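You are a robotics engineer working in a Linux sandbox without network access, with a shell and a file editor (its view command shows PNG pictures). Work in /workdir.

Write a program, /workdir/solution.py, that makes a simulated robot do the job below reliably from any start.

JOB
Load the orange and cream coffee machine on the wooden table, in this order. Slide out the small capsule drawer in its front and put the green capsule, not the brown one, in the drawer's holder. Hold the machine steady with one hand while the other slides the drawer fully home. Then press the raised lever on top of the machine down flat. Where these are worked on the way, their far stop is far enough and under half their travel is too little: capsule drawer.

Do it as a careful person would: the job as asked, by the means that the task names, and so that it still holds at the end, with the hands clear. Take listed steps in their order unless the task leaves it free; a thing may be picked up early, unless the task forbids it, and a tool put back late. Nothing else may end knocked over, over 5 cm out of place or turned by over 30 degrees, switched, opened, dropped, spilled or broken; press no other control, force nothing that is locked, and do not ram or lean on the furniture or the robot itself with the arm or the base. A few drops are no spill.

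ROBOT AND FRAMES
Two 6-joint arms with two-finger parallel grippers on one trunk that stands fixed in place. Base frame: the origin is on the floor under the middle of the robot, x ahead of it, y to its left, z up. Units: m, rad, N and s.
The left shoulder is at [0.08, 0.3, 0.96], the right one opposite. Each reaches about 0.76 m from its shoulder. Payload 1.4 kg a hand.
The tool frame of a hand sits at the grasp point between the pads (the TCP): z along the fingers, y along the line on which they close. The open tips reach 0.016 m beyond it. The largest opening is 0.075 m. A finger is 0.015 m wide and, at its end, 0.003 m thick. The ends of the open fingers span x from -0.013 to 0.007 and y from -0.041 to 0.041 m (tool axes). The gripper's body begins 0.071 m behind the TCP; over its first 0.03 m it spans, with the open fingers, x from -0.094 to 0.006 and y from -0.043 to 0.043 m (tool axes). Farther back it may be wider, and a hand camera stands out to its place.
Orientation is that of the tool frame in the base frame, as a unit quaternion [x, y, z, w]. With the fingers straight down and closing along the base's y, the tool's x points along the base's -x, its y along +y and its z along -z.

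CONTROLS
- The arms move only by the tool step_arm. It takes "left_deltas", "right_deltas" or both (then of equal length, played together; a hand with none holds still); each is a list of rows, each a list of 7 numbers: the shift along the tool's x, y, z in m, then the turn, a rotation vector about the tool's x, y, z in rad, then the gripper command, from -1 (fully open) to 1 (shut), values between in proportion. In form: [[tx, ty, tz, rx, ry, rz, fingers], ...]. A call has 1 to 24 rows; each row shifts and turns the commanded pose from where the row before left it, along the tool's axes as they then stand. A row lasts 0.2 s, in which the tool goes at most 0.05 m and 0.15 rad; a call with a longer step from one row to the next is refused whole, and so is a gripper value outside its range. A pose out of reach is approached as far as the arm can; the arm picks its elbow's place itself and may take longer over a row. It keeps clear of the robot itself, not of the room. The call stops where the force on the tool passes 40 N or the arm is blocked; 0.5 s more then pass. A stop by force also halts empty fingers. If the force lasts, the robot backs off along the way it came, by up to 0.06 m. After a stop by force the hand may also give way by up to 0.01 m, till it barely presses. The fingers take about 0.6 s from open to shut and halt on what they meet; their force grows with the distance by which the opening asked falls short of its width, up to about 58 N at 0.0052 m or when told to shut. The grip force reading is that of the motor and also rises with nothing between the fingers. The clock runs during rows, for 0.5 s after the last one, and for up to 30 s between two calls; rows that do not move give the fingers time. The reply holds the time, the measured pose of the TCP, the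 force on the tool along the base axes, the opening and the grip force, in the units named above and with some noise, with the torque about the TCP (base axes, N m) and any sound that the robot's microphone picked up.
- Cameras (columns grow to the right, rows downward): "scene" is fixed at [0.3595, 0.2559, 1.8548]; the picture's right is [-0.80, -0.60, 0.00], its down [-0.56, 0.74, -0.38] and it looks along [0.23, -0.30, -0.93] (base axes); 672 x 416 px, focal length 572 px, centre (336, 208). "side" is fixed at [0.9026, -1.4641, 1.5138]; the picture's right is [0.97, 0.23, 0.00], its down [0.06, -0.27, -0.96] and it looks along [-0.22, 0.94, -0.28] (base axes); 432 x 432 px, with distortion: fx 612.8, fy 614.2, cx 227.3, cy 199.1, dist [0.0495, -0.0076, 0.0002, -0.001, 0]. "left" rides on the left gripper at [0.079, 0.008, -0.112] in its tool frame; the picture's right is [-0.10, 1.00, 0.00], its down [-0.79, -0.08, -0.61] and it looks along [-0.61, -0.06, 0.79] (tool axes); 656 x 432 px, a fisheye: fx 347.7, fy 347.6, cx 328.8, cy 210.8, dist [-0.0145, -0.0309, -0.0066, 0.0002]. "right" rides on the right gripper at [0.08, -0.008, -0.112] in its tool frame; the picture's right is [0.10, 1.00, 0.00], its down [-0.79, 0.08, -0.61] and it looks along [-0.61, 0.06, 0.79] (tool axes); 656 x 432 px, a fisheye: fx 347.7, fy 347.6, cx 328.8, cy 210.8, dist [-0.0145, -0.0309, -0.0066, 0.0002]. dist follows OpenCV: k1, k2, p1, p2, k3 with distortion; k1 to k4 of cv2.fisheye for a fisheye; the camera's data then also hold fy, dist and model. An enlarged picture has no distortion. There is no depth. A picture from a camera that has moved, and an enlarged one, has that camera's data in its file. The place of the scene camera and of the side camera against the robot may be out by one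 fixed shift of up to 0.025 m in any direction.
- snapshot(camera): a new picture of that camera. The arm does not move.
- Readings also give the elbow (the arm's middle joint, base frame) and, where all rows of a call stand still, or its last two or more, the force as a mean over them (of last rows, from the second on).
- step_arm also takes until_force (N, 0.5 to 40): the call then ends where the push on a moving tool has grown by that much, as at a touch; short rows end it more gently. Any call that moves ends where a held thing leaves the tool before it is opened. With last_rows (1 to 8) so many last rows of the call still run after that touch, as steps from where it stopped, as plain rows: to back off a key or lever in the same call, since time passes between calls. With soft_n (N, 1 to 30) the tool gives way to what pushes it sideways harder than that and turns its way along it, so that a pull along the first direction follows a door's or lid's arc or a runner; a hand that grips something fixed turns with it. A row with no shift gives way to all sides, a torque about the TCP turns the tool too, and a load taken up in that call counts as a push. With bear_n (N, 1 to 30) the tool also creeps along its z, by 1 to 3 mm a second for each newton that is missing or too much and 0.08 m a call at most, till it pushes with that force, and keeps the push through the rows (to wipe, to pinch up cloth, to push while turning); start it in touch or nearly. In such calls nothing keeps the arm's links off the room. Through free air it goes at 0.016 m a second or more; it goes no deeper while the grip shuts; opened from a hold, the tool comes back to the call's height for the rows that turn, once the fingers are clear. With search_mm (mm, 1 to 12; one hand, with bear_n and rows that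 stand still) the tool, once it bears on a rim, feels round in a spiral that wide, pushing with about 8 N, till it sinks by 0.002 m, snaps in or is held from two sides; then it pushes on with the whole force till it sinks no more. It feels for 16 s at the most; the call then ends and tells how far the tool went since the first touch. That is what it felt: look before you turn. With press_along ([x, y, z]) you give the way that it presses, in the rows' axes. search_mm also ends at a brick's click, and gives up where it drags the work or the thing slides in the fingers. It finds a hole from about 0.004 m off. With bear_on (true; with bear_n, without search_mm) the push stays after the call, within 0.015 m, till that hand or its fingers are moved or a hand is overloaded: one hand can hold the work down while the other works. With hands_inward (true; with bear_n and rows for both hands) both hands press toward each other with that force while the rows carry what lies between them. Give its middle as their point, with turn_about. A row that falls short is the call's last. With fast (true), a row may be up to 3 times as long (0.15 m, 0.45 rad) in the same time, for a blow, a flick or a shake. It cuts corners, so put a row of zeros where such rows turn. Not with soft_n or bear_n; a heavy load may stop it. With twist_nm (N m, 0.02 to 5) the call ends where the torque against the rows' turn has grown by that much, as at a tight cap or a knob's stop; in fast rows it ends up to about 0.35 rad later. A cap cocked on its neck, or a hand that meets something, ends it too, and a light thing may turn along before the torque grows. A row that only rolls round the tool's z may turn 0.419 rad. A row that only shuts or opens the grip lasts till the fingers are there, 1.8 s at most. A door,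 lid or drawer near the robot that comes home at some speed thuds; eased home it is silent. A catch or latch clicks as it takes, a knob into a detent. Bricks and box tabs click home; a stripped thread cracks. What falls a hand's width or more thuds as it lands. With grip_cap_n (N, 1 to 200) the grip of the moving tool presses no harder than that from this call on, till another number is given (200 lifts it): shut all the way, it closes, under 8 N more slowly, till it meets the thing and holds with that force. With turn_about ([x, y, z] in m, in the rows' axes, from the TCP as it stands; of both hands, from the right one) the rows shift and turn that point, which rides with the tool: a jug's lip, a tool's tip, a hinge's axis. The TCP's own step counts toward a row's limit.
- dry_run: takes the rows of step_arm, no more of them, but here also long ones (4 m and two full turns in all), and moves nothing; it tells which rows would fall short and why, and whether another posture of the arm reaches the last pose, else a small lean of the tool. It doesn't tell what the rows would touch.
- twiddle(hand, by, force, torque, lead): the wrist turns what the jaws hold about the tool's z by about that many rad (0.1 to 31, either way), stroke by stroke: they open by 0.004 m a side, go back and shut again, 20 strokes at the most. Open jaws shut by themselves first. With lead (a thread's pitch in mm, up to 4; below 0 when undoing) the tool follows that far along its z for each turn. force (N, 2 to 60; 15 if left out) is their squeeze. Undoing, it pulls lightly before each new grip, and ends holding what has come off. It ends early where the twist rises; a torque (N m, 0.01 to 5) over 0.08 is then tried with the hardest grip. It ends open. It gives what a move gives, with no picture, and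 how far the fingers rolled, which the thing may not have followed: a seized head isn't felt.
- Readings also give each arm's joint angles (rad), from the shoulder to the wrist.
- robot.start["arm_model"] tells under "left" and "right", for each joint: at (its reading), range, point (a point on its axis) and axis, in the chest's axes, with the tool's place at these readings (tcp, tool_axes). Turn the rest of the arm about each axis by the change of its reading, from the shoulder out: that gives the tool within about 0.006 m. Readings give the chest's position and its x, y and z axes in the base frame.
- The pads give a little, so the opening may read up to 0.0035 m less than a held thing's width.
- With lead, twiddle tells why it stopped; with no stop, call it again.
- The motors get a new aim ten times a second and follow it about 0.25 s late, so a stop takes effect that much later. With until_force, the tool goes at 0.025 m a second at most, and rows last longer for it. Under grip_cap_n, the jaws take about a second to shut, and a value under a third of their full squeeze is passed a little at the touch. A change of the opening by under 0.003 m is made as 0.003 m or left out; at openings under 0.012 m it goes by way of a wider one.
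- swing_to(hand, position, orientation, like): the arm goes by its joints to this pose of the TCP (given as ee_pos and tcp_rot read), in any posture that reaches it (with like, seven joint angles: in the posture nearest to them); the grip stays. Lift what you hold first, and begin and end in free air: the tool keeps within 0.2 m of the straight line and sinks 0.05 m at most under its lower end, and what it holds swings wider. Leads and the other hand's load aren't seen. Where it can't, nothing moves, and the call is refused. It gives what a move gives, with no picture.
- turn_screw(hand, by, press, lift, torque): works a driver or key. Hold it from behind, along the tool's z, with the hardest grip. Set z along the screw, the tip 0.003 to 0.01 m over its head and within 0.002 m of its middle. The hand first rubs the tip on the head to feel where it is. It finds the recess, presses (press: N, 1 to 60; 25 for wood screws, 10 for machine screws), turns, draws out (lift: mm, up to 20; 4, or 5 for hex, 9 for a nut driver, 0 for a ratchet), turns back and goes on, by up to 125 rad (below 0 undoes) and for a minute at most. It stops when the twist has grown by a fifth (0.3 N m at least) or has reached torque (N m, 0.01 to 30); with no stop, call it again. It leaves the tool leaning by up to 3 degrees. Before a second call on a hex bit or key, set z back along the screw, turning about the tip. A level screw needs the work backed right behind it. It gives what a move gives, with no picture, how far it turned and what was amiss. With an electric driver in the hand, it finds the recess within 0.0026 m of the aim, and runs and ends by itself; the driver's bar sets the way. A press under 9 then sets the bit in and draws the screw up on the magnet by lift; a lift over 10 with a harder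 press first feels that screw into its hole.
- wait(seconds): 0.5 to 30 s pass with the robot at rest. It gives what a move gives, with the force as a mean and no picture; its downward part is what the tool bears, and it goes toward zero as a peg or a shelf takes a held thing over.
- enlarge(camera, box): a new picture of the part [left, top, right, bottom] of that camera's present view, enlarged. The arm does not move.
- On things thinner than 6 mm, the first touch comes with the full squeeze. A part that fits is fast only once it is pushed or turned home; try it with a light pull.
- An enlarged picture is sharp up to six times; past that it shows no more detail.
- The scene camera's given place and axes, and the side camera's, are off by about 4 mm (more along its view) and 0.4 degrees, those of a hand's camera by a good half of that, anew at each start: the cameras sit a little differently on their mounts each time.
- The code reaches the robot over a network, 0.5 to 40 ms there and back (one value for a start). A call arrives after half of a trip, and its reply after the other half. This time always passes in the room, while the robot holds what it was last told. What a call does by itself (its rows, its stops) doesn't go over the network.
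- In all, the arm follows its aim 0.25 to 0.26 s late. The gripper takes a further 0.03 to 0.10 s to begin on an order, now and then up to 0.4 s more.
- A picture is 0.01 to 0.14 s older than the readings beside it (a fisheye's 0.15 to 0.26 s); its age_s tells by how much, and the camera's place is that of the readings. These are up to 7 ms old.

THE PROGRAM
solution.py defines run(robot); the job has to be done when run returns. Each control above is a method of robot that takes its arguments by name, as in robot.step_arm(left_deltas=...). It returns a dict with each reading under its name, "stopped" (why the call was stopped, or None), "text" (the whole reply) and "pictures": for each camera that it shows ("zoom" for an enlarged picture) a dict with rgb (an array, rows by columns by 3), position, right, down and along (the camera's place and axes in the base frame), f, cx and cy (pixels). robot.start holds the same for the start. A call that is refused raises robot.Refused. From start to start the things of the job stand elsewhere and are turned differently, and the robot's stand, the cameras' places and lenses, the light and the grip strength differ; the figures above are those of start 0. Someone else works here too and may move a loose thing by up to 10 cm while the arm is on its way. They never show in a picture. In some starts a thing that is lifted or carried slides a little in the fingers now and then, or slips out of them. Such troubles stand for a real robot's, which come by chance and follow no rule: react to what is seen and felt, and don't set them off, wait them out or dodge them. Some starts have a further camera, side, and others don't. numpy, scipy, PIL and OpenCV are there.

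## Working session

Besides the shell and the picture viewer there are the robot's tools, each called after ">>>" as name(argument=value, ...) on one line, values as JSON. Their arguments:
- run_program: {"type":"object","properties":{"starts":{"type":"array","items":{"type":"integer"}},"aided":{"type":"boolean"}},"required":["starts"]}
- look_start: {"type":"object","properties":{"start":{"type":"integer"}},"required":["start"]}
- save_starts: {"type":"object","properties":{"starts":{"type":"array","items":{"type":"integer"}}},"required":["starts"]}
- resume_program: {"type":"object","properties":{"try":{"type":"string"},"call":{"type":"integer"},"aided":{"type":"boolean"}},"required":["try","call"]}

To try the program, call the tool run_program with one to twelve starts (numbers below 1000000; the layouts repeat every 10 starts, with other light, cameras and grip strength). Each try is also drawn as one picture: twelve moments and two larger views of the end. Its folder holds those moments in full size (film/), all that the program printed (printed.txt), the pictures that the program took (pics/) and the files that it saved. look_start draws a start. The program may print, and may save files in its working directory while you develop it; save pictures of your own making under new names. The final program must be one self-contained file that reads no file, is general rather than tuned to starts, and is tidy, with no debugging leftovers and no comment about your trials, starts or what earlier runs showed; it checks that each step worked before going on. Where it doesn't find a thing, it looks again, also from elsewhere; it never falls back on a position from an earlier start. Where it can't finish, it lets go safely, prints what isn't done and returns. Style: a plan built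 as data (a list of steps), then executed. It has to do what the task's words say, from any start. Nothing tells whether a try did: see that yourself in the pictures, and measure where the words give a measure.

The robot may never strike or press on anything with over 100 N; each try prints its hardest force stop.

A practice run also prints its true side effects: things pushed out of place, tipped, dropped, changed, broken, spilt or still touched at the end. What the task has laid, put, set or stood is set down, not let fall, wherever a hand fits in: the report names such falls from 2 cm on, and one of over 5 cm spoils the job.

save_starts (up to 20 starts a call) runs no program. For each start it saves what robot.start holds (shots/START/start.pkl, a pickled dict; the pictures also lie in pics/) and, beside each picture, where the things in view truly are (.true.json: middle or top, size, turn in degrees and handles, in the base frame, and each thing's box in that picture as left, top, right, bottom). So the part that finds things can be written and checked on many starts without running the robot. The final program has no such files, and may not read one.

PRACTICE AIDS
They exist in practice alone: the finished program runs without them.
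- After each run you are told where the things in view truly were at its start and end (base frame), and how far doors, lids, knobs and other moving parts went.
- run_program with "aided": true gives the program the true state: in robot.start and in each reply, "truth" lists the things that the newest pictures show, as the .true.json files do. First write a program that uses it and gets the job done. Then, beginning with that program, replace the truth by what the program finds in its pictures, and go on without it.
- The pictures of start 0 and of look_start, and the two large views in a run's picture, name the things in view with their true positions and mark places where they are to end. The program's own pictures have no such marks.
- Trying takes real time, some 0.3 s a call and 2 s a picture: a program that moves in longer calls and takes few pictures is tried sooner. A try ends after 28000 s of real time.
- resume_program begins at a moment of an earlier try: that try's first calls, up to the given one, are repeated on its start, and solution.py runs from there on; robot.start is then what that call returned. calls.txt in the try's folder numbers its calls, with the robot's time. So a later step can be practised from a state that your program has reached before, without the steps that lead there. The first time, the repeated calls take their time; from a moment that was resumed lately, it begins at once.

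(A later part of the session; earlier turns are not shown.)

```bash
cd /workdir && ls -la . src dev && cat dev/mk.sh && sh dev/mk.sh && wc -l solution.py && awk 'length>120' solution.py
```

```text
.:
total 136
drwxr-xr-x 13 agent agent  4096 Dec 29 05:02 .
drwxr-xr-x 22 root  root   4096 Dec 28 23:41 ..
drwxr-xr-x  2 agent agent  4096 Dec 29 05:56 dev
drwxr-xr-x  2 agent agent  4096 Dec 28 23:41 pics
drwxr-xr-x 88 agent agent  4096 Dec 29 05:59 runs
drwxr-xr-x 22 agent agent  4096 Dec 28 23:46 shots
-rw-r--r--  1 agent agent 83756 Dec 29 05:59 solution.py
drwxr-xr-x  2 agent agent  4096 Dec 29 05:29 src
drwxr-xr-x  2 agent agent  4096 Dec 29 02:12 src_v1
drwxr-xr-x  2 agent agent  4096 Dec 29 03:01 src_v2
drwxr-xr-x  2 agent agent  4096 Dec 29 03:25 src_v3
drwxr-xr-x  2 agent agent  4096 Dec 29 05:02 src_v4
drwxr-xr-x  3 agent agent  4096 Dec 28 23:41 start0
drwxr-xr-x  2 agent agent  4096 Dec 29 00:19 view

dev:
total 184
drwxr-xr-x  2 agent agent  4096 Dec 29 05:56 .
drwxr-xr-x 13 agent agent  4096 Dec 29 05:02 ..
-rw-r--r--  1 agent agent  1434 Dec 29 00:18 G.json
-rw-r--r--  1 agent agent  1956 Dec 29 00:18 an.py
-rw-r--r--  1 agent agent  2433 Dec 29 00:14 base.py
-rw-r--r--  1 agent agent   320 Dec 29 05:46 blind.py
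-rw-r--r--  1 agent agent  3573 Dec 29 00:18 bundle.py
-rw-r--r--  1 agent agent  6346 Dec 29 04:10 dbg.py
-rw-r--r--  1 agent agent   860 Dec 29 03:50 drop.py
-rw-r--r--  1 agent agent   374 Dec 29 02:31 ed.py
-rw-r--r--  1 agent agent  1400 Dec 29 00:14 exp.py
-rw-r--r--  1 agent agent  1678 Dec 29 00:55 exp1.py
-rw-r--r--  1 agent agent    80 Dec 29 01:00 exp2.py
-rw-r--r--  1 agent agent  1818 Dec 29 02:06 exp3.py
-rw-r--r--  1 agent agent 10645 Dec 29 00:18 fit.py
-rw-r--r--  1 agent agent  1844 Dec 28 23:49 kin.py
-rw-r--r--  1 agent agent   653 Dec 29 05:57 look.py
-rw-r--r--  1 agent agent   528 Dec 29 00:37 m.py
-rw-r--r--  1 agent agent   146 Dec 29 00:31 mk.sh
-rw-r--r--  1 agent agent   439 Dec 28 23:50 mont.py
-rw-r--r--  1 agent agent  1472 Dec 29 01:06 off.py
-rw-r--r--  1 agent agent   661 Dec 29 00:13 ov.py
-rw-r--r--  1 agent agent   929 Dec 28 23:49 reach.py
-rw-r--r--  1 agent agent   609 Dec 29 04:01 set.py
-rw-r--r--  1 agent agent   880 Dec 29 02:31 sum.py
-rw-r--r--  1 agent agent   392 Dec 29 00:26 t1.py
-rw-r--r--  1 agent agent  1327 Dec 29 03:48 t10.py
-rw-r--r--  1 agent agent  1160 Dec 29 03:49 t11.py
-rw-r--r--  1 agent agent  2280 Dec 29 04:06 t12.py
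-rw-r--r--  1 agent agent  1594 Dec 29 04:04 t13.py
-rw-r--r--  1 agent agent  1890 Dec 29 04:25 t14.py
-rw-r--r--  1 agent agent  4417 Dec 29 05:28 t15.py
-rw-r--r--  1 agent agent   882 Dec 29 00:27 t2.py
-rw-r--r--  1 agent agent   467 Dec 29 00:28 t3.py
-rw-r--r--  1 agent agent   794 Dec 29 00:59 t4.py
-rw-r--r--  1 agent agent   695 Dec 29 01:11 t5.py
-rw-r--r--  1 agent agent  1223 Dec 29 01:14 t6.py
-rw-r--r--  1 agent agent   957 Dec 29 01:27 t7.py
-rw-r--r--  1 agent agent  1926 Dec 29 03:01 t8.py
-rw-r--r--  1 agent agent   866 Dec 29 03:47 t9.py
-rw-r--r--  1 agent agent   798 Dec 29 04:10 under.py
-rw-r--r--  1 agent agent   963 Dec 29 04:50 under2.py

src:
total 96
drwxr-xr-x  2 agent agent  4096 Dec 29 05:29 .
drwxr-xr-x 13 agent agent  4096 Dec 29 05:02 ..
-rw-r--r--  1 agent agent  7565 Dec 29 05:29 a_shapes.py
-rw-r--r--  1 agent agent  9530 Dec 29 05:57 b_vision.py
-rw-r--r--  1 agent agent  8027 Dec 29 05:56 c_arm.py
-rw-r--r--  1 agent agent 16081 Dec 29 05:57 d_world.py
-rw-r--r--  1 agent agent  4330 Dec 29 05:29 e_planner.py
-rw-r--r--  1 agent agent  8867 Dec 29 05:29 e_qhandling.py
-rw-r--r--  1 agent agent 20324 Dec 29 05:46 f_job.py
-rw-r--r--  1 agent agent  2366 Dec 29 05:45 g_plan.py
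cd /workdir; cat src/[a-z]_*.py $@ > solution.py; python3 -c "exec(open('/workdir/solution.py').read().replace(\"open('log.txt', 'w')\",'None'))"
1570 solution.py
```

```bash
cd /workdir && sed -n 1,560p solution.py
```

```text
"""Load the capsule coffee machine: drawer out, green capsule in, drawer home, lever down.

The machine and the capsule are found by fitting solid models to the edges in the pictures.
The fits of the machine also calibrate the arms, so moves are planned in true coordinates.
The job is the list of steps in PLAN at the end of this file.

Poses are 4 x 4 matrices. The machine's frame lies on the table under its middle, with x out
of its front and z up. The capsule's frame lies in its middle, with z toward its foil lid.
"""
import itertools
from collections import Counter, namedtuple

import cv2
import numpy as np
from scipy.ndimage import map_coordinates, maximum_filter
from scipy.spatial import cKDTree

inv = np.linalg.inv
norm = np.linalg.norm
rad = np.radians
UP = np.array([0.0, 0.0, 1.0])
SIDES = ("left", "right")


class Trouble(Exception):
    """A step has not worked; the message says what was seen or felt."""


def require(condition, complaint):
    if not condition:
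        raise Trouble(complaint)


def first_choice(options):
    """Of tuples that begin with a merit, the first with the highest."""
    return max(options, key=lambda option: option[0])


# ---------------------------------------------------------------- poses

def pose(position=(0, 0, 0), turn=(0, 0, 0)):
    matrix = np.eye(4)
    matrix[:3, :3] = cv2.Rodrigues(np.array(turn, float))[0]
    matrix[:3, 3] = position
    return matrix


def pose_from_axes(position, axes):
    u, _, vt = np.linalg.svd(np.array(axes, float).T)
    matrix = pose(position)
    matrix[:3, :3] = u @ vt
    return matrix


def turn_of(matrix):
    return cv2.Rodrigues(np.ascontiguousarray(matrix[:3, :3]))[0].ravel()


def apply(matrix, points):
    return np.asarray(points) @ matrix[:3, :3].T + matrix[:3, 3]


def nudged(matrix, change):
    """The pose shifted by change[:3] and turned by change[3:] about its own origin."""
    result = pose(turn=change[3:]) @ matrix
    result[:3, 3] = matrix[:3, 3] + change[:3]
    return result


def difference(start, end):
    """The change that nudges one pose to another."""
    return np.r_[end[:3, 3] - start[:3, 3], turn_of(end[:3, :3] @ start[:3, :3].T)]


def line(start, end, shift, turn):
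    """Poses from start (left out) to end, in steps of at most this shift and turn."""
    change = difference(start, end)
    count = max(1, int(np.ceil(max(norm(change[:3]) / shift, norm(change[3:]) / turn))))
    return [nudged(start, change * (k + 1) / count) for k in range(count)]


def raised(matrix, height):
    return pose(height * UP) @ matrix


def backed(matrix, distance):
    return matrix @ pose((0, 0, -distance))


def hand_pose(position, heading, tilt):
    """A tool pose whose fingers lean by tilt from straight down toward heading."""
    return pose(position, heading * UP) @ pose(turn=(0, np.pi - tilt, 0))


def wrapped(angle):
    return (angle + np.pi) % (2 * np.pi) - np.pi


# ---------------------------------------------------------------- shapes

# A convex solid: the hull of its corners, grown by its rounding. Parts of one group move together.
Part = namedtuple("Part", "group paint low high corners rounding")


def block(xs, ys, zs):
    return np.array(list(itertools.product(xs, ys, zs)), float)


def box(group, paint, xs, ys, zs, rounding=0.0):
    low, high = np.sort([xs, ys, zs], axis=1).T
    return Part(group, paint, low, high, block(*zip(low + rounding, high - rounding)), rounding)


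def drum(group, paint, centre, ends, radii, axis=2):
    angles = np.linspace(0, 2 * np.pi, 32, endpoint=False)
    circle = np.c_[np.cos(angles), np.sin(angles)]
    corners = np.vstack([np.insert(centre + radius * circle, axis, end, axis=1)
                         for end, radius in zip(ends, np.broadcast_to(radii, 2))])
    return Part(group, paint, corners.min(0), corners.max(0), corners, 0.0)


BODY, DRAWER, LEVER, LOOSE = range(4)
TRAVEL = 0.072
OUT = TRAVEL - 0.009                     # from here on the holder is clear of the machine
RAISED = rad(54.5)
TOP = 0.2433
PIVOT = (-0.0274, 0.0, 0.252)
TAB = np.array([0.160, 0.0, 0.178])      # in the drawer's frame
HOLDER = np.array([0.091, 0.0, 0.174])   # the holder's floor, in the drawer's frame
BUTTONS = [(0.0925, -0.039), (0.0925, 0.039)]
KNOB = box(LEVER, "dark", (0.150, 0.1806), (-0.022, 0.022), (-0.005, 0.011), 0.006)
MACHINE = [
    box(BODY, "dark", (-0.152, 0.152), (-0.064, 0.064), (0.0, 0.0215), 0.006),
    box(BODY, "orange", (-0.050, 0.0306), (-0.0613, 0.0613), (0.022, 0.160), 0.006),
    box(BODY, "orange", (-0.050, 0.1278), (-0.0627, 0.0627), (0.1504, 0.167), 0.004),
    box(BODY, "orange", (-0.050, 0.1278), (-0.0627, -0.045), (0.167, 0.2135), 0.004),
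    box(BODY, "orange", (-0.050, 0.1278), (0.045, 0.0627), (0.167, 0.2135), 0.004),
    box(BODY, "vague", (-0.045, 0.116), (-0.047, 0.047), (0.167, 0.2135)),
    box(BODY, "vague", (-0.155, -0.055), (-0.060, 0.060), (0.022, 0.235)),
    box(BODY, "vague", (0.070, 0.100), (-0.012, 0.012), (0.130, 0.150)),
    box(BODY, "cream", (-0.0452, 0.1276), (-0.062, 0.062), (0.2135, TOP), 0.008),
    *[drum(BODY, "dark", centre, (TOP, 0.247), 0.0107) for centre in BUTTONS],
    box(DRAWER, "dark", (0.1296, 0.1376), (-0.044, 0.044), (0.1664, 0.190), 0.002),
    box(DRAWER, "steel", (0.1376, 0.171), (-0.0222, 0.0222), (0.1732, 0.183), 0.003),
    box(DRAWER, "dark", (0.045, 0.1296), (-0.0418, 0.0418), (0.167, 0.1713), 0.001),
    drum(DRAWER, "dark", HOLDER[:2], (0.1713, 0.187), 0.0265),
    drum(LEVER, "dark", (0.0, 0.0), (-0.0217, 0.0217), 0.0076, axis=1),
    box(LEVER, "vague", (0.0, 0.150), (-0.017, 0.017), (-0.005, 0.005), 0.002),
    KNOB,
]

HALF_HEIGHT = 0.0145
RIM = 0.0195
CAPSULE = [
    drum(LOOSE, "green", (0.0, 0.0), (-HALF_HEIGHT, 0.0115), (0.015, 0.018)),
    drum(LOOSE, "green", (0.0, 0.0), (0.0115, HALF_HEIGHT), RIM),
    drum(LOOSE, "foil", (0.0, 0.0), (HALF_HEIGHT, HALF_HEIGHT + 0.0002), 0.017),
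]

FULL_OPENING = 0.075
TRUNK = box(0, "dark", (-0.15, 0.17), (-0.42, 0.42), (-0.20, -0.07))   # about the chest


def finger_hulls(opening):
    """Convex pieces of the fingers and their rail, in the tool's frame."""
    tip = block((0.006, -0.010), (0.0, 0.004), (0.016,))
    middle = np.array([(0.006, 0.0, -0.035), (0.006, 0.026, -0.035), (-0.040, 0.0, -0.035)])
    root = np.array([(0.006, 0.0, -0.072), (0.006, 0.040, -0.060), (0.006, 0.040, -0.072),
                     (-0.094, 0.0, -0.066), (-0.094, 0.020, -0.066)])
    fingers = [(np.vstack(piece) + (0, opening / 2, 0)) * (1, sign, 1)
               for piece in ((tip, middle), (middle, root)) for sign in (-1, 1)]
    return fingers + [block((-0.094, 0.008), (-0.048, 0.048), (-0.100, -0.068))]


WRIST_HULLS = [block((-0.085, -0.005), (-0.035, 0.035), (-0.17, -0.10)),
               block((-0.095, 0.000), (-0.040, 0.040), (-0.27, -0.17)),
               block((0.065, 0.100), (-0.020, 0.020), (-0.135, -0.105)),
               block((0.000, 0.070), (-0.008, 0.008), (-0.128, -0.112))]


def skin(hulls):
    """Points spread over convex pieces, for clearance tests."""
    points = list(hulls)
    for hull in hulls:
        first, second = [hull[index] for index in np.triu_indices(len(hull), 1)]
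        points += [first + share * (second - first) for share in (0.25, 0.5, 0.75)]
    return np.vstack(points)


def distance_to(part, points):
    """Signed distance from the nearest of these points to the part's bounding box."""
    outside = np.maximum(part.low - points, points - part.high)
    return (norm(np.maximum(outside, 0), axis=1) + np.minimum(outside.max(1), 0)).min()


# ---------------------------------------------------------------- fitting models to pictures

BRIGHT, RED, PALE, GREEN = range(4)
# The colour map in which an edge shows, and its sign, by (paint inside, paint outside).
CONTRASTS = [("green", None, GREEN, 1), (None, "green", GREEN, -1),
             ("orange", None, RED, 1), (None, "orange", RED, -1),
             ("dark", None, BRIGHT, -1), (None, "dark", BRIGHT, 1),
             ("cream", "none", PALE, 1), ("foil", "none", PALE, 1)]
REACHES = (16, 11, 8, 6, 4, 3, 3)   # how far edges are sought in each round of a fit, in pixels

Outline = namedtuple("Outline", "group point pixel normal channel sign")
Fit = namedtuple("Fit", "value spread matches share")


def camera_pose(picture):
    return pose_from_axes(picture["position"], [picture[key] for key in ("right", "down", "along")])


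class View:
    """An undistorted picture as colour maps, with the pixels that no arm hides."""

    def __init__(self, picture):
        self.focal = picture["f"]
        self.centre = np.array([picture["cx"], picture["cy"]]) - 0.5
        logs = np.log(cv2.GaussianBlur(picture["rgb"].astype(np.float32), (0, 0), 0.8) + 25)
        red, green, blue = np.moveaxis(logs, 2, 0)
        self.maps = np.stack([logs.max(2), 1.5 * (red - green), 1.5 * (blue - red) + 0.5 * green,
                              2.0 * (green - np.maximum(red, blue))])
        self.free = np.ones(red.shape, bool)
        self.size = np.array(red.shape[::-1])
        self.blurred = {}

    def project(self, points):
        return self.centre + self.focal * points[..., :2] / np.maximum(points[..., 2:], 1e-3)

    def rays(self, pixels):
        return np.c_[(pixels - self.centre) / self.focal, np.ones(len(pixels))]

    def index(self, pixels):
        whole = np.clip(np.rint(pixels).astype(int), 0, self.size - 1)
        return whole[..., 1], whole[..., 0]

    def sample(self, channel, pixels):
        channel = np.broadcast_to(channel, pixels.shape[:-1])
        return map_coordinates(self.maps, [channel, pixels[..., 1], pixels[..., 0]], order=1, mode="nearest")

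    def cover(self, hulls):
        """The pixels that these convex pieces, given in the camera's frame, cover."""
        mask = np.zeros(self.free.shape, np.uint8)
        for hull in hulls:
            if hull[:, 2].min() > 0.002:
                cv2.fillConvexPoly(mask, cv2.convexHull(np.rint(self.project(hull)).astype(np.int32)), 1)
        return mask

    def hide(self, hulls):
        reach = 2 * int(0.015 * self.focal) + 1
        self.free &= cv2.dilate(self.cover(hulls), np.ones((reach, reach), np.uint8)) == 0


def silhouette(view, part, frame, gap=7.0):
    """Points along a part's outline and their outward normals, and the planes that bound it."""
    corners = apply(frame, part.corners)
    start = corners[cv2.convexHull(view.project(corners).astype(np.float32), returnPoints=False)[:, 0]]
    end = np.roll(start, -1, axis=0)
    planes = np.cross(start, end)
    planes *= -np.sign(planes @ corners.mean(0))[:, None] / (norm(planes, axis=1)[:, None] + 1e-12)
    ends = np.r_[0, np.cumsum(norm(view.project(end) - view.project(start), axis=1))]
    along = np.arange(gap / 2, min(ends[-1], 6000), gap)
    edge = np.searchsorted(ends, along) - 1
    share = ((along - ends[edge]) / (ends[edge + 1] - ends[edge]))[:, None]
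    points = start[edge] * (1 - share) + end[edge] * share + part.rounding * planes[edge]
    return points, planes[edge], planes


class Drawing:
    """A model as a view would show it, with its groups at these poses in the camera's frame."""

    def __init__(self, view, parts, frames):
        self.view, self.parts = view, parts
        self.eyes = np.array([inv(frame) for frame in frames])
        self.paints = np.array([part.paint for part in parts] + ["none"])
        self.points, self.normals, self.bounds = zip(*[silhouette(view, part, frames[part.group]) for part in parts])

    def seen_at(self, pixels):
        """The index of the nearest part at each pixel, -1 for none."""
        rays = self.view.rays(pixels)
        depth, who = np.full(len(rays), np.inf), np.full(len(rays), -1)
        for k, (part, planes) in enumerate(zip(self.parts, self.bounds)):
            eye = self.eyes[part.group]
            slabs = (np.array([part.low, part.high]) - eye[:3, 3])[:, None] / (rays @ eye[:3, :3].T + 1e-12)
            enter, leave = slabs.min(0).max(1), slabs.max(0).min(1)
            hit = (0 < enter) & (enter < np.minimum(leave, depth))
            hit &= (rays @ planes.T).max(1) * enter < part.rounding + 1e-5
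            depth[hit], who[hit] = enter[hit], k
        return who

    def outline(self, groups):
        """Points on the visible edges of these groups."""
        owner = np.repeat(np.arange(len(self.parts)), [len(points) for points in self.points])
        group = np.array([part.group for part in self.parts])[owner]
        points, normal = np.vstack(self.points), np.vstack(self.normals)[:, :2]
        pixel = self.view.project(points)
        keep = np.isin(group, groups) & (points[:, 2] > 0.01) & ((pixel > 4) & (pixel < self.view.size - 5)).all(1)
        owner, group, points, pixel = owner[keep], group[keep], points[keep], pixel[keep]
        normal = normal[keep] / norm(normal[keep], axis=1)[:, None]
        inside, outside = self.paints[owner], self.paints[self.seen_at(pixel + 3 * normal)]
        channel, sign = np.zeros(len(owner), int), np.zeros(len(owner))
        for near, far, colour, way in CONTRASTS[::-1]:
            match = ((inside == near) | (near is None)) & ((outside == far) | (far is None))
            channel[match], sign[match] = colour, way
        keep = (sign != 0) & (inside != outside) & (inside != "vague") & ((outside != "vague") | (inside == "green"))
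        keep &= self.seen_at(pixel - 3 * normal) == owner
        local = np.einsum("nij,nj->ni", self.eyes[group, :3], np.c_[points, np.ones(len(points))])
        return Outline(*[field[keep] for field in (group, local, pixel, normal, channel, sign)])


def contrast(view, edges, shifts, blur):
    """How well the picture agrees with each edge point, for each shift of the outline."""
    if blur not in view.blurred:
        view.blurred[blur] = np.stack([cv2.GaussianBlur(m, (0, 0), blur) for m in view.maps])
    inner, outer = [view.index((edges.pixel + way * 2.4 * blur * edges.normal)[:, None] + shifts) for way in (-1, 1)]
    channel = edges.channel[:, None]
    step = view.blurred[blur][(channel, *inner)] - view.blurred[blur][(channel, *outer)]
    return np.clip(edges.sign[:, None] * step, -0.5, 0.5) * (view.free[inner] & view.free[outer])


def best_shift(view, edges, reach):
    """(agreement, shift in pixels) of the shift of the whole outline that suits the picture best."""
    steps = np.arange(-reach, reach + 1, 4)
    shifts = np.stack(np.meshgrid(steps, steps), -1).reshape(-1, 2)
    agreement = contrast(view, edges, shifts, 2.5).sum(0)
    return agreement.max(), shifts[agreement.argmax()]


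def nearest_edges(view, edges, reach):
    """For each edge point, the way along its normal to the picture's edge, and a weight for it."""
    steps = np.arange(-reach - 2, reach + 2.1)
    profile = view.sample(edges.channel[:, None], edges.pixel[:, None] + steps[:, None] * edges.normal[:, None])
    slope, steps = (profile[:, :-2] - profile[:, 2:]) * edges.sign[:, None], steps[1:-1]
    best = (slope * np.exp(-0.5 * (steps / reach) ** 2))[:, 1:-1].argmax(1) + 1
    before, peak, after = [slope[np.arange(len(best)), best + k] for k in (-1, 0, 1)]
    way = steps[best] + np.clip(0.5 * (before - after) / np.minimum(before - 2 * peak + after, -1e-6), -1, 1)
    free = view.free[view.index(edges.pixel + way[:, None] * edges.normal)]
    return way, np.clip((peak - 0.06) / 0.12, 0, 1) * (free & (peak >= before) & (peak >= after))


def fit(view, parts, groups, model, prior, spread, search=0, guess=None, reaches=REACHES):
    """Update a Gaussian belief so that these groups, posed by model(value), lie on the picture's edges."""
    value, stiffness = (prior if guess is None else guess).copy(), inv(spread)
    for reach in [None] * bool(search) + list(reaches):
        edges = Drawing(view, parts, model(value)).outline(groups)
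        if len(edges.pixel) < 10:
            return Fit(prior, spread, 0, 0.0)

        def across(trial):
            frames = np.array(model(trial))[edges.group]
            pixel = view.project(np.einsum("nij,nj->ni", frames[:, :3, :3], edges.point) + frames[:, :3, 3])
            return ((pixel - edges.pixel) * edges.normal).sum(1)

        slopes = np.stack([across(value + 1e-5 * unit) / 1e-5 for unit in np.eye(len(value))], 1)
        if reach is None:
            way, trust, scale = edges.normal @ best_shift(view, edges, search)[1], np.full(len(slopes), 1e-3), np.inf
        else:
            (way, trust), scale = nearest_edges(view, edges, reach), reach / 4
            trust = trust * min(1.0, 1 / scale ** 2) / 4
        change = np.zeros(len(value))
        for _ in range(8):
            weight = trust / (1 + ((way - slopes @ change) / scale) ** 2) ** 2
            information = slopes.T @ (slopes * weight[:, None]) + stiffness
            change = np.linalg.solve(information, slopes.T @ (weight * way) + stiffness @ (prior - value))
        value += change
    matches = int(((np.abs(way - slopes @ change) < 1.0) & (trust > 0.05)).sum())
    return Fit(value, inv(information), matches, matches / max(1, view.free[view.index(edges.pixel)].sum()))


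# ---------------------------------------------------------------- arms

JOINTS = [0, 1, 3, 4, 5, 6]
FRICTION_LAG = np.array([3.5, 11.0, 8.0, 7.0, 6.0, 6.0]) * 1e-3   # rad by which a joint trails its command
STIFFNESS = np.array([80.0, 80.0, 80.0, 10.0, 10.0, 10.0])        # N m per rad of a joint's command
MOST_LEAD = 0.06   # how far beyond the tool its command may stay; with much more the arm counts as blocked


class Arm:
    """One arm: kinematics, readings and moves, in coordinates corrected by the world's belief."""

    def __init__(self, world, side):
        self.world, self.side = world, side
        model = world.robot.start["arm_model"][side]
        self.rest, self.limits = [np.array(model[key])[JOINTS] for key in ("at", "range")]
        self.pivots = apply(world.chest, np.array(model["point"])[JOINTS])
        axes = np.array(model["axis"])[JOINTS] @ world.chest[:3, :3].T
        self.axes = axes / norm(axes, axis=1)[:, None]
        self.rest_tool = world.chest @ pose_from_axes(model["tcp"], model["tool_axes"])
        self.read(world.robot.start)
        self.aim, self.lag, self.grip = self.tool_at(self.reading), np.zeros(6), -1.0
        self.outward = np.sign(self.pivots[0, 1])
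        self.home = hand_pose(self.pivots[1] + (0.225, self.outward * 0.085, 0.04), self.outward * rad(20), rad(35))
        self.lookout = hand_pose(self.pivots[1] + (0.27, -self.outward * 0.04, 0.17), -self.outward * rad(40), rad(42))
        self.mount = inv(self.tool_at(self.reading)) @ camera_pose(world.robot.start["pictures"][side])

    def read(self, reply):
        self.reading = np.array(reply[f"{self.side}_joint angles"])[JOINTS]
        self.opening = reply[f"{self.side}_width"]
        self.force = np.array(reply.get(f"{self.side}_mean force", reply[f"{self.side}_wrist_force"]))

    def links(self, joints):
        frames = [np.eye(4)]
        for pivot, axis, angle in zip(self.pivots, self.axes, joints - self.rest):
            turn = pose(turn=axis * angle)
            turn[:3, 3] = pivot - turn[:3, :3] @ pivot
            frames.append(frames[-1] @ turn)
        return np.array(frames)

    def tool_at(self, joints):
        return self.links(joints)[-1] @ self.rest_tool

    def pivots_at(self, links):
        return np.einsum("nij,nj->ni", links[:-1, :3, :3], self.pivots) + links[:-1, :3, 3]

    @property
    def other(self):
        return self.world.arms[SIDES[self.side == SIDES[0]]]

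    @property
    def joints(self):
        return self.reading + self.world.value[ERRORS[self.side]]

    @property
    def tool(self):
        return self.tool_at(self.joints)

    def bearing(self, point):
        """The heading from the shoulder to a point."""
        return np.arctan2(*(point[:2] - self.pivots[0, :2])[::-1])

    def slopes(self, links):
        """The tool's shift and turn per rad of each joint."""
        axes = np.einsum("nij,nj->ni", links[:-1, :3, :3], self.axes)
        return np.c_[np.cross(axes, (links[-1] @ self.rest_tool)[:3, 3] - self.pivots_at(links)), axes]

    def solve(self, goal, joints):
        """Joint angles near the given ones that put the tool at goal, or None."""
        weights = (1, 1, 1, 0.3, 0.3, 0.3)
        for _ in range(40):
            links = self.links(joints)
            error = difference(links[-1] @ self.rest_tool, goal) * weights
            if norm(error) < 1e-4:
                return joints
            slopes = self.slopes(links) * weights
            step = np.linalg.solve(slopes @ slopes.T + 1e-5 * np.eye(6), slopes @ error)
            joints = np.clip(joints + step * min(1.0, 0.4 / np.abs(step).max()), *self.limits.T)
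        return None

    def leeway(self, joints):
        """How far the posture is from the joints' limits and from a stretched elbow, in rad."""
        upper, fore = np.diff(self.pivots_at(self.links(joints))[1:4], axis=0)
        bend = np.arccos(upper @ fore / norm(upper) / norm(fore))
        return min(bend - 0.2, *(joints - self.limits[:, 0]), *(self.limits[:, 1] - joints))

    def hulls(self, joints, opening):
        """Convex pieces of the fingers, the wrist and the forearm, in the base frame."""
        links = self.links(joints)
        hand = [apply(links[-1] @ self.rest_tool, hull) for hull in finger_hulls(opening) + WRIST_HULLS]
        star = 0.05 * np.vstack([np.eye(3), -np.eye(3)])
        pivots = self.pivots_at(links)
        return hand + [np.vstack([pivots[k] + star, pivots[k + 1] + star]) for k in (2, 3)]

    def posture(self, goal, near):
        joints = self.solve(goal, near)
        require(joints is not None, f"the {self.side} arm does not reach where it has to go")
        return joints

    def rows(self, joints, shift):
        """Rows that command these true joint angles, and one in which the arm catches up."""
        rows = []
        for aim in line(self.aim, self.tool_at(self.reading + joints - self.joints), shift, min(0.13, 6 * shift)):
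            step = inv(self.aim) @ aim
            rows.append([*step[:3, 3], *turn_of(step), self.grip])
            self.aim = aim
        return rows + self.still()

    def play(self, rows, **options):
        for first in range(0, len(rows), 24):
            part = np.array(rows[first:first + 24], float).tolist()
            stopped = self.world.call("step_arm", **{f"{self.side}_deltas": part}, **options)["stopped"]
            if stopped:
                self.lag, self.aim = np.zeros(6), self.tool_at(self.reading)
                raise Trouble(f"the {self.side} arm {stopped}")

    def still(self, count=1):
        return [[0, 0, 0, 0, 0, 0, self.grip]] * count

    def move(self, *goals, shift=0.03, touching=False, allowance=1.0):
        """Go through these poses, allowing for the joints' lag. In free air, re-anchor the command after it."""
        rows, joints = [], self.joints
        for goal in goals:
            before, joints = joints, self.posture(goal, joints)
            lag = np.clip(self.lag + 3 * (joints - before), -FRICTION_LAG, FRICTION_LAG)
            rows += self.rows(joints + self.lag + allowance * (lag - self.lag), shift)
            self.lag = lag
        self.play(rows)
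        if not touching:
            self.aim = self.tool_at(self.reading + self.lag)

    def press(self, place, force, lasting, shift):
        """Press at this pose with a force (N) for a moment, and stay there with at most `lasting` N."""
        joints = self.posture(place, self.joints)
        slopes = self.slopes(self.links(joints))[:, :3]
        lead = slopes @ force / STIFFNESS
        share = min(1.0, lasting / norm(force), MOST_LEAD / norm(lead @ slopes))
        self.play(self.rows(joints + lead, shift) + self.still() + self.rows(joints + share * lead, shift))

    def settle(self, goal, tolerance=0.002, shift=0.015):
        """Go to a pose nearby and correct what the soft joints leave, more gently after an overshoot."""
        allowance, miss = 1.0, difference(self.tool, goal)[:3]
        for _ in range(5):
            self.move(goal, shift=shift, allowance=allowance)
            before, miss = miss, difference(self.tool, goal)[:3]
            require(norm(miss) < 0.016, f"the {self.side} hand is held up {norm(miss):.3f} m from its place")
            if norm(miss) < tolerance:
                break
            if miss @ before < 0:
                allowance *= 0.7

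    def relax(self):
        """Take the strain out of the joints, so that the tool no longer pushes."""
        self.lag = np.zeros(6)
        self.move(self.tool, shift=0.015, touching=True)

    def open(self, opening=FULL_OPENING):
        self.grip = 1 - 2 * opening / FULL_OPENING
        for _ in range(4):
            self.play(self.still(3))
            if self.opening > opening - 0.006:
                break

    def shut(self, force):
        self.grip = 1.0
        for _ in range(5):
            before = self.opening
            self.play(self.still(2), grip_cap_n=force)
            if abs(self.opening - before) < 0.001:
                break

# ---------------------------------------------------------------- what is known of the scene

# The belief: the machine's place and yaw, its drawer and lever, and the errors of the scene
# camera's pose and of each arm's joint readings.
PLACE, YAW, SLIDE, ANGLE = slice(0, 3), 3, 4, 5
ERRORS = {"scene": slice(6, 12), "left": slice(12, 18), "right": slice(18, 24)}
DOUBTS = np.r_[[0.03] * 3, 0.1, 0.001, 0.01, [0.012] * 3, [0.007] * 3, [0.045] * 12]
TABLE_HEIGHTS = (0.65, 0.70, 0.75, 0.80, 0.85)
CELL = 0.004
GREENISH = 0.2
BULK_HEIGHT = 0.07   # allowed for large things on the table
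# How the capsule can rest (upright, on its lid, on its side), each with the doubts about its pose.
RESTING = ([(pose(turn=(flip, 0, 0)), (0.02, 0.02, 0.006, 0.03, 0.03, 0.001)) for flip in (0, np.pi)]
           + [(pose(turn=yaw * UP) @ pose(turn=(0, rad(80), 0)), (0.02, 0.02, 0.006, 0.03, 0.03, 0.4))
              for yaw in rad(np.arange(0, 360, 45))])
GRID = np.stack(np.meshgrid(np.arange(0.15, 1.05, CELL), np.arange(-0.6, 0.6, CELL)), -1)


def machine_frames(value):
    body = pose(value[PLACE], value[YAW] * UP)
```

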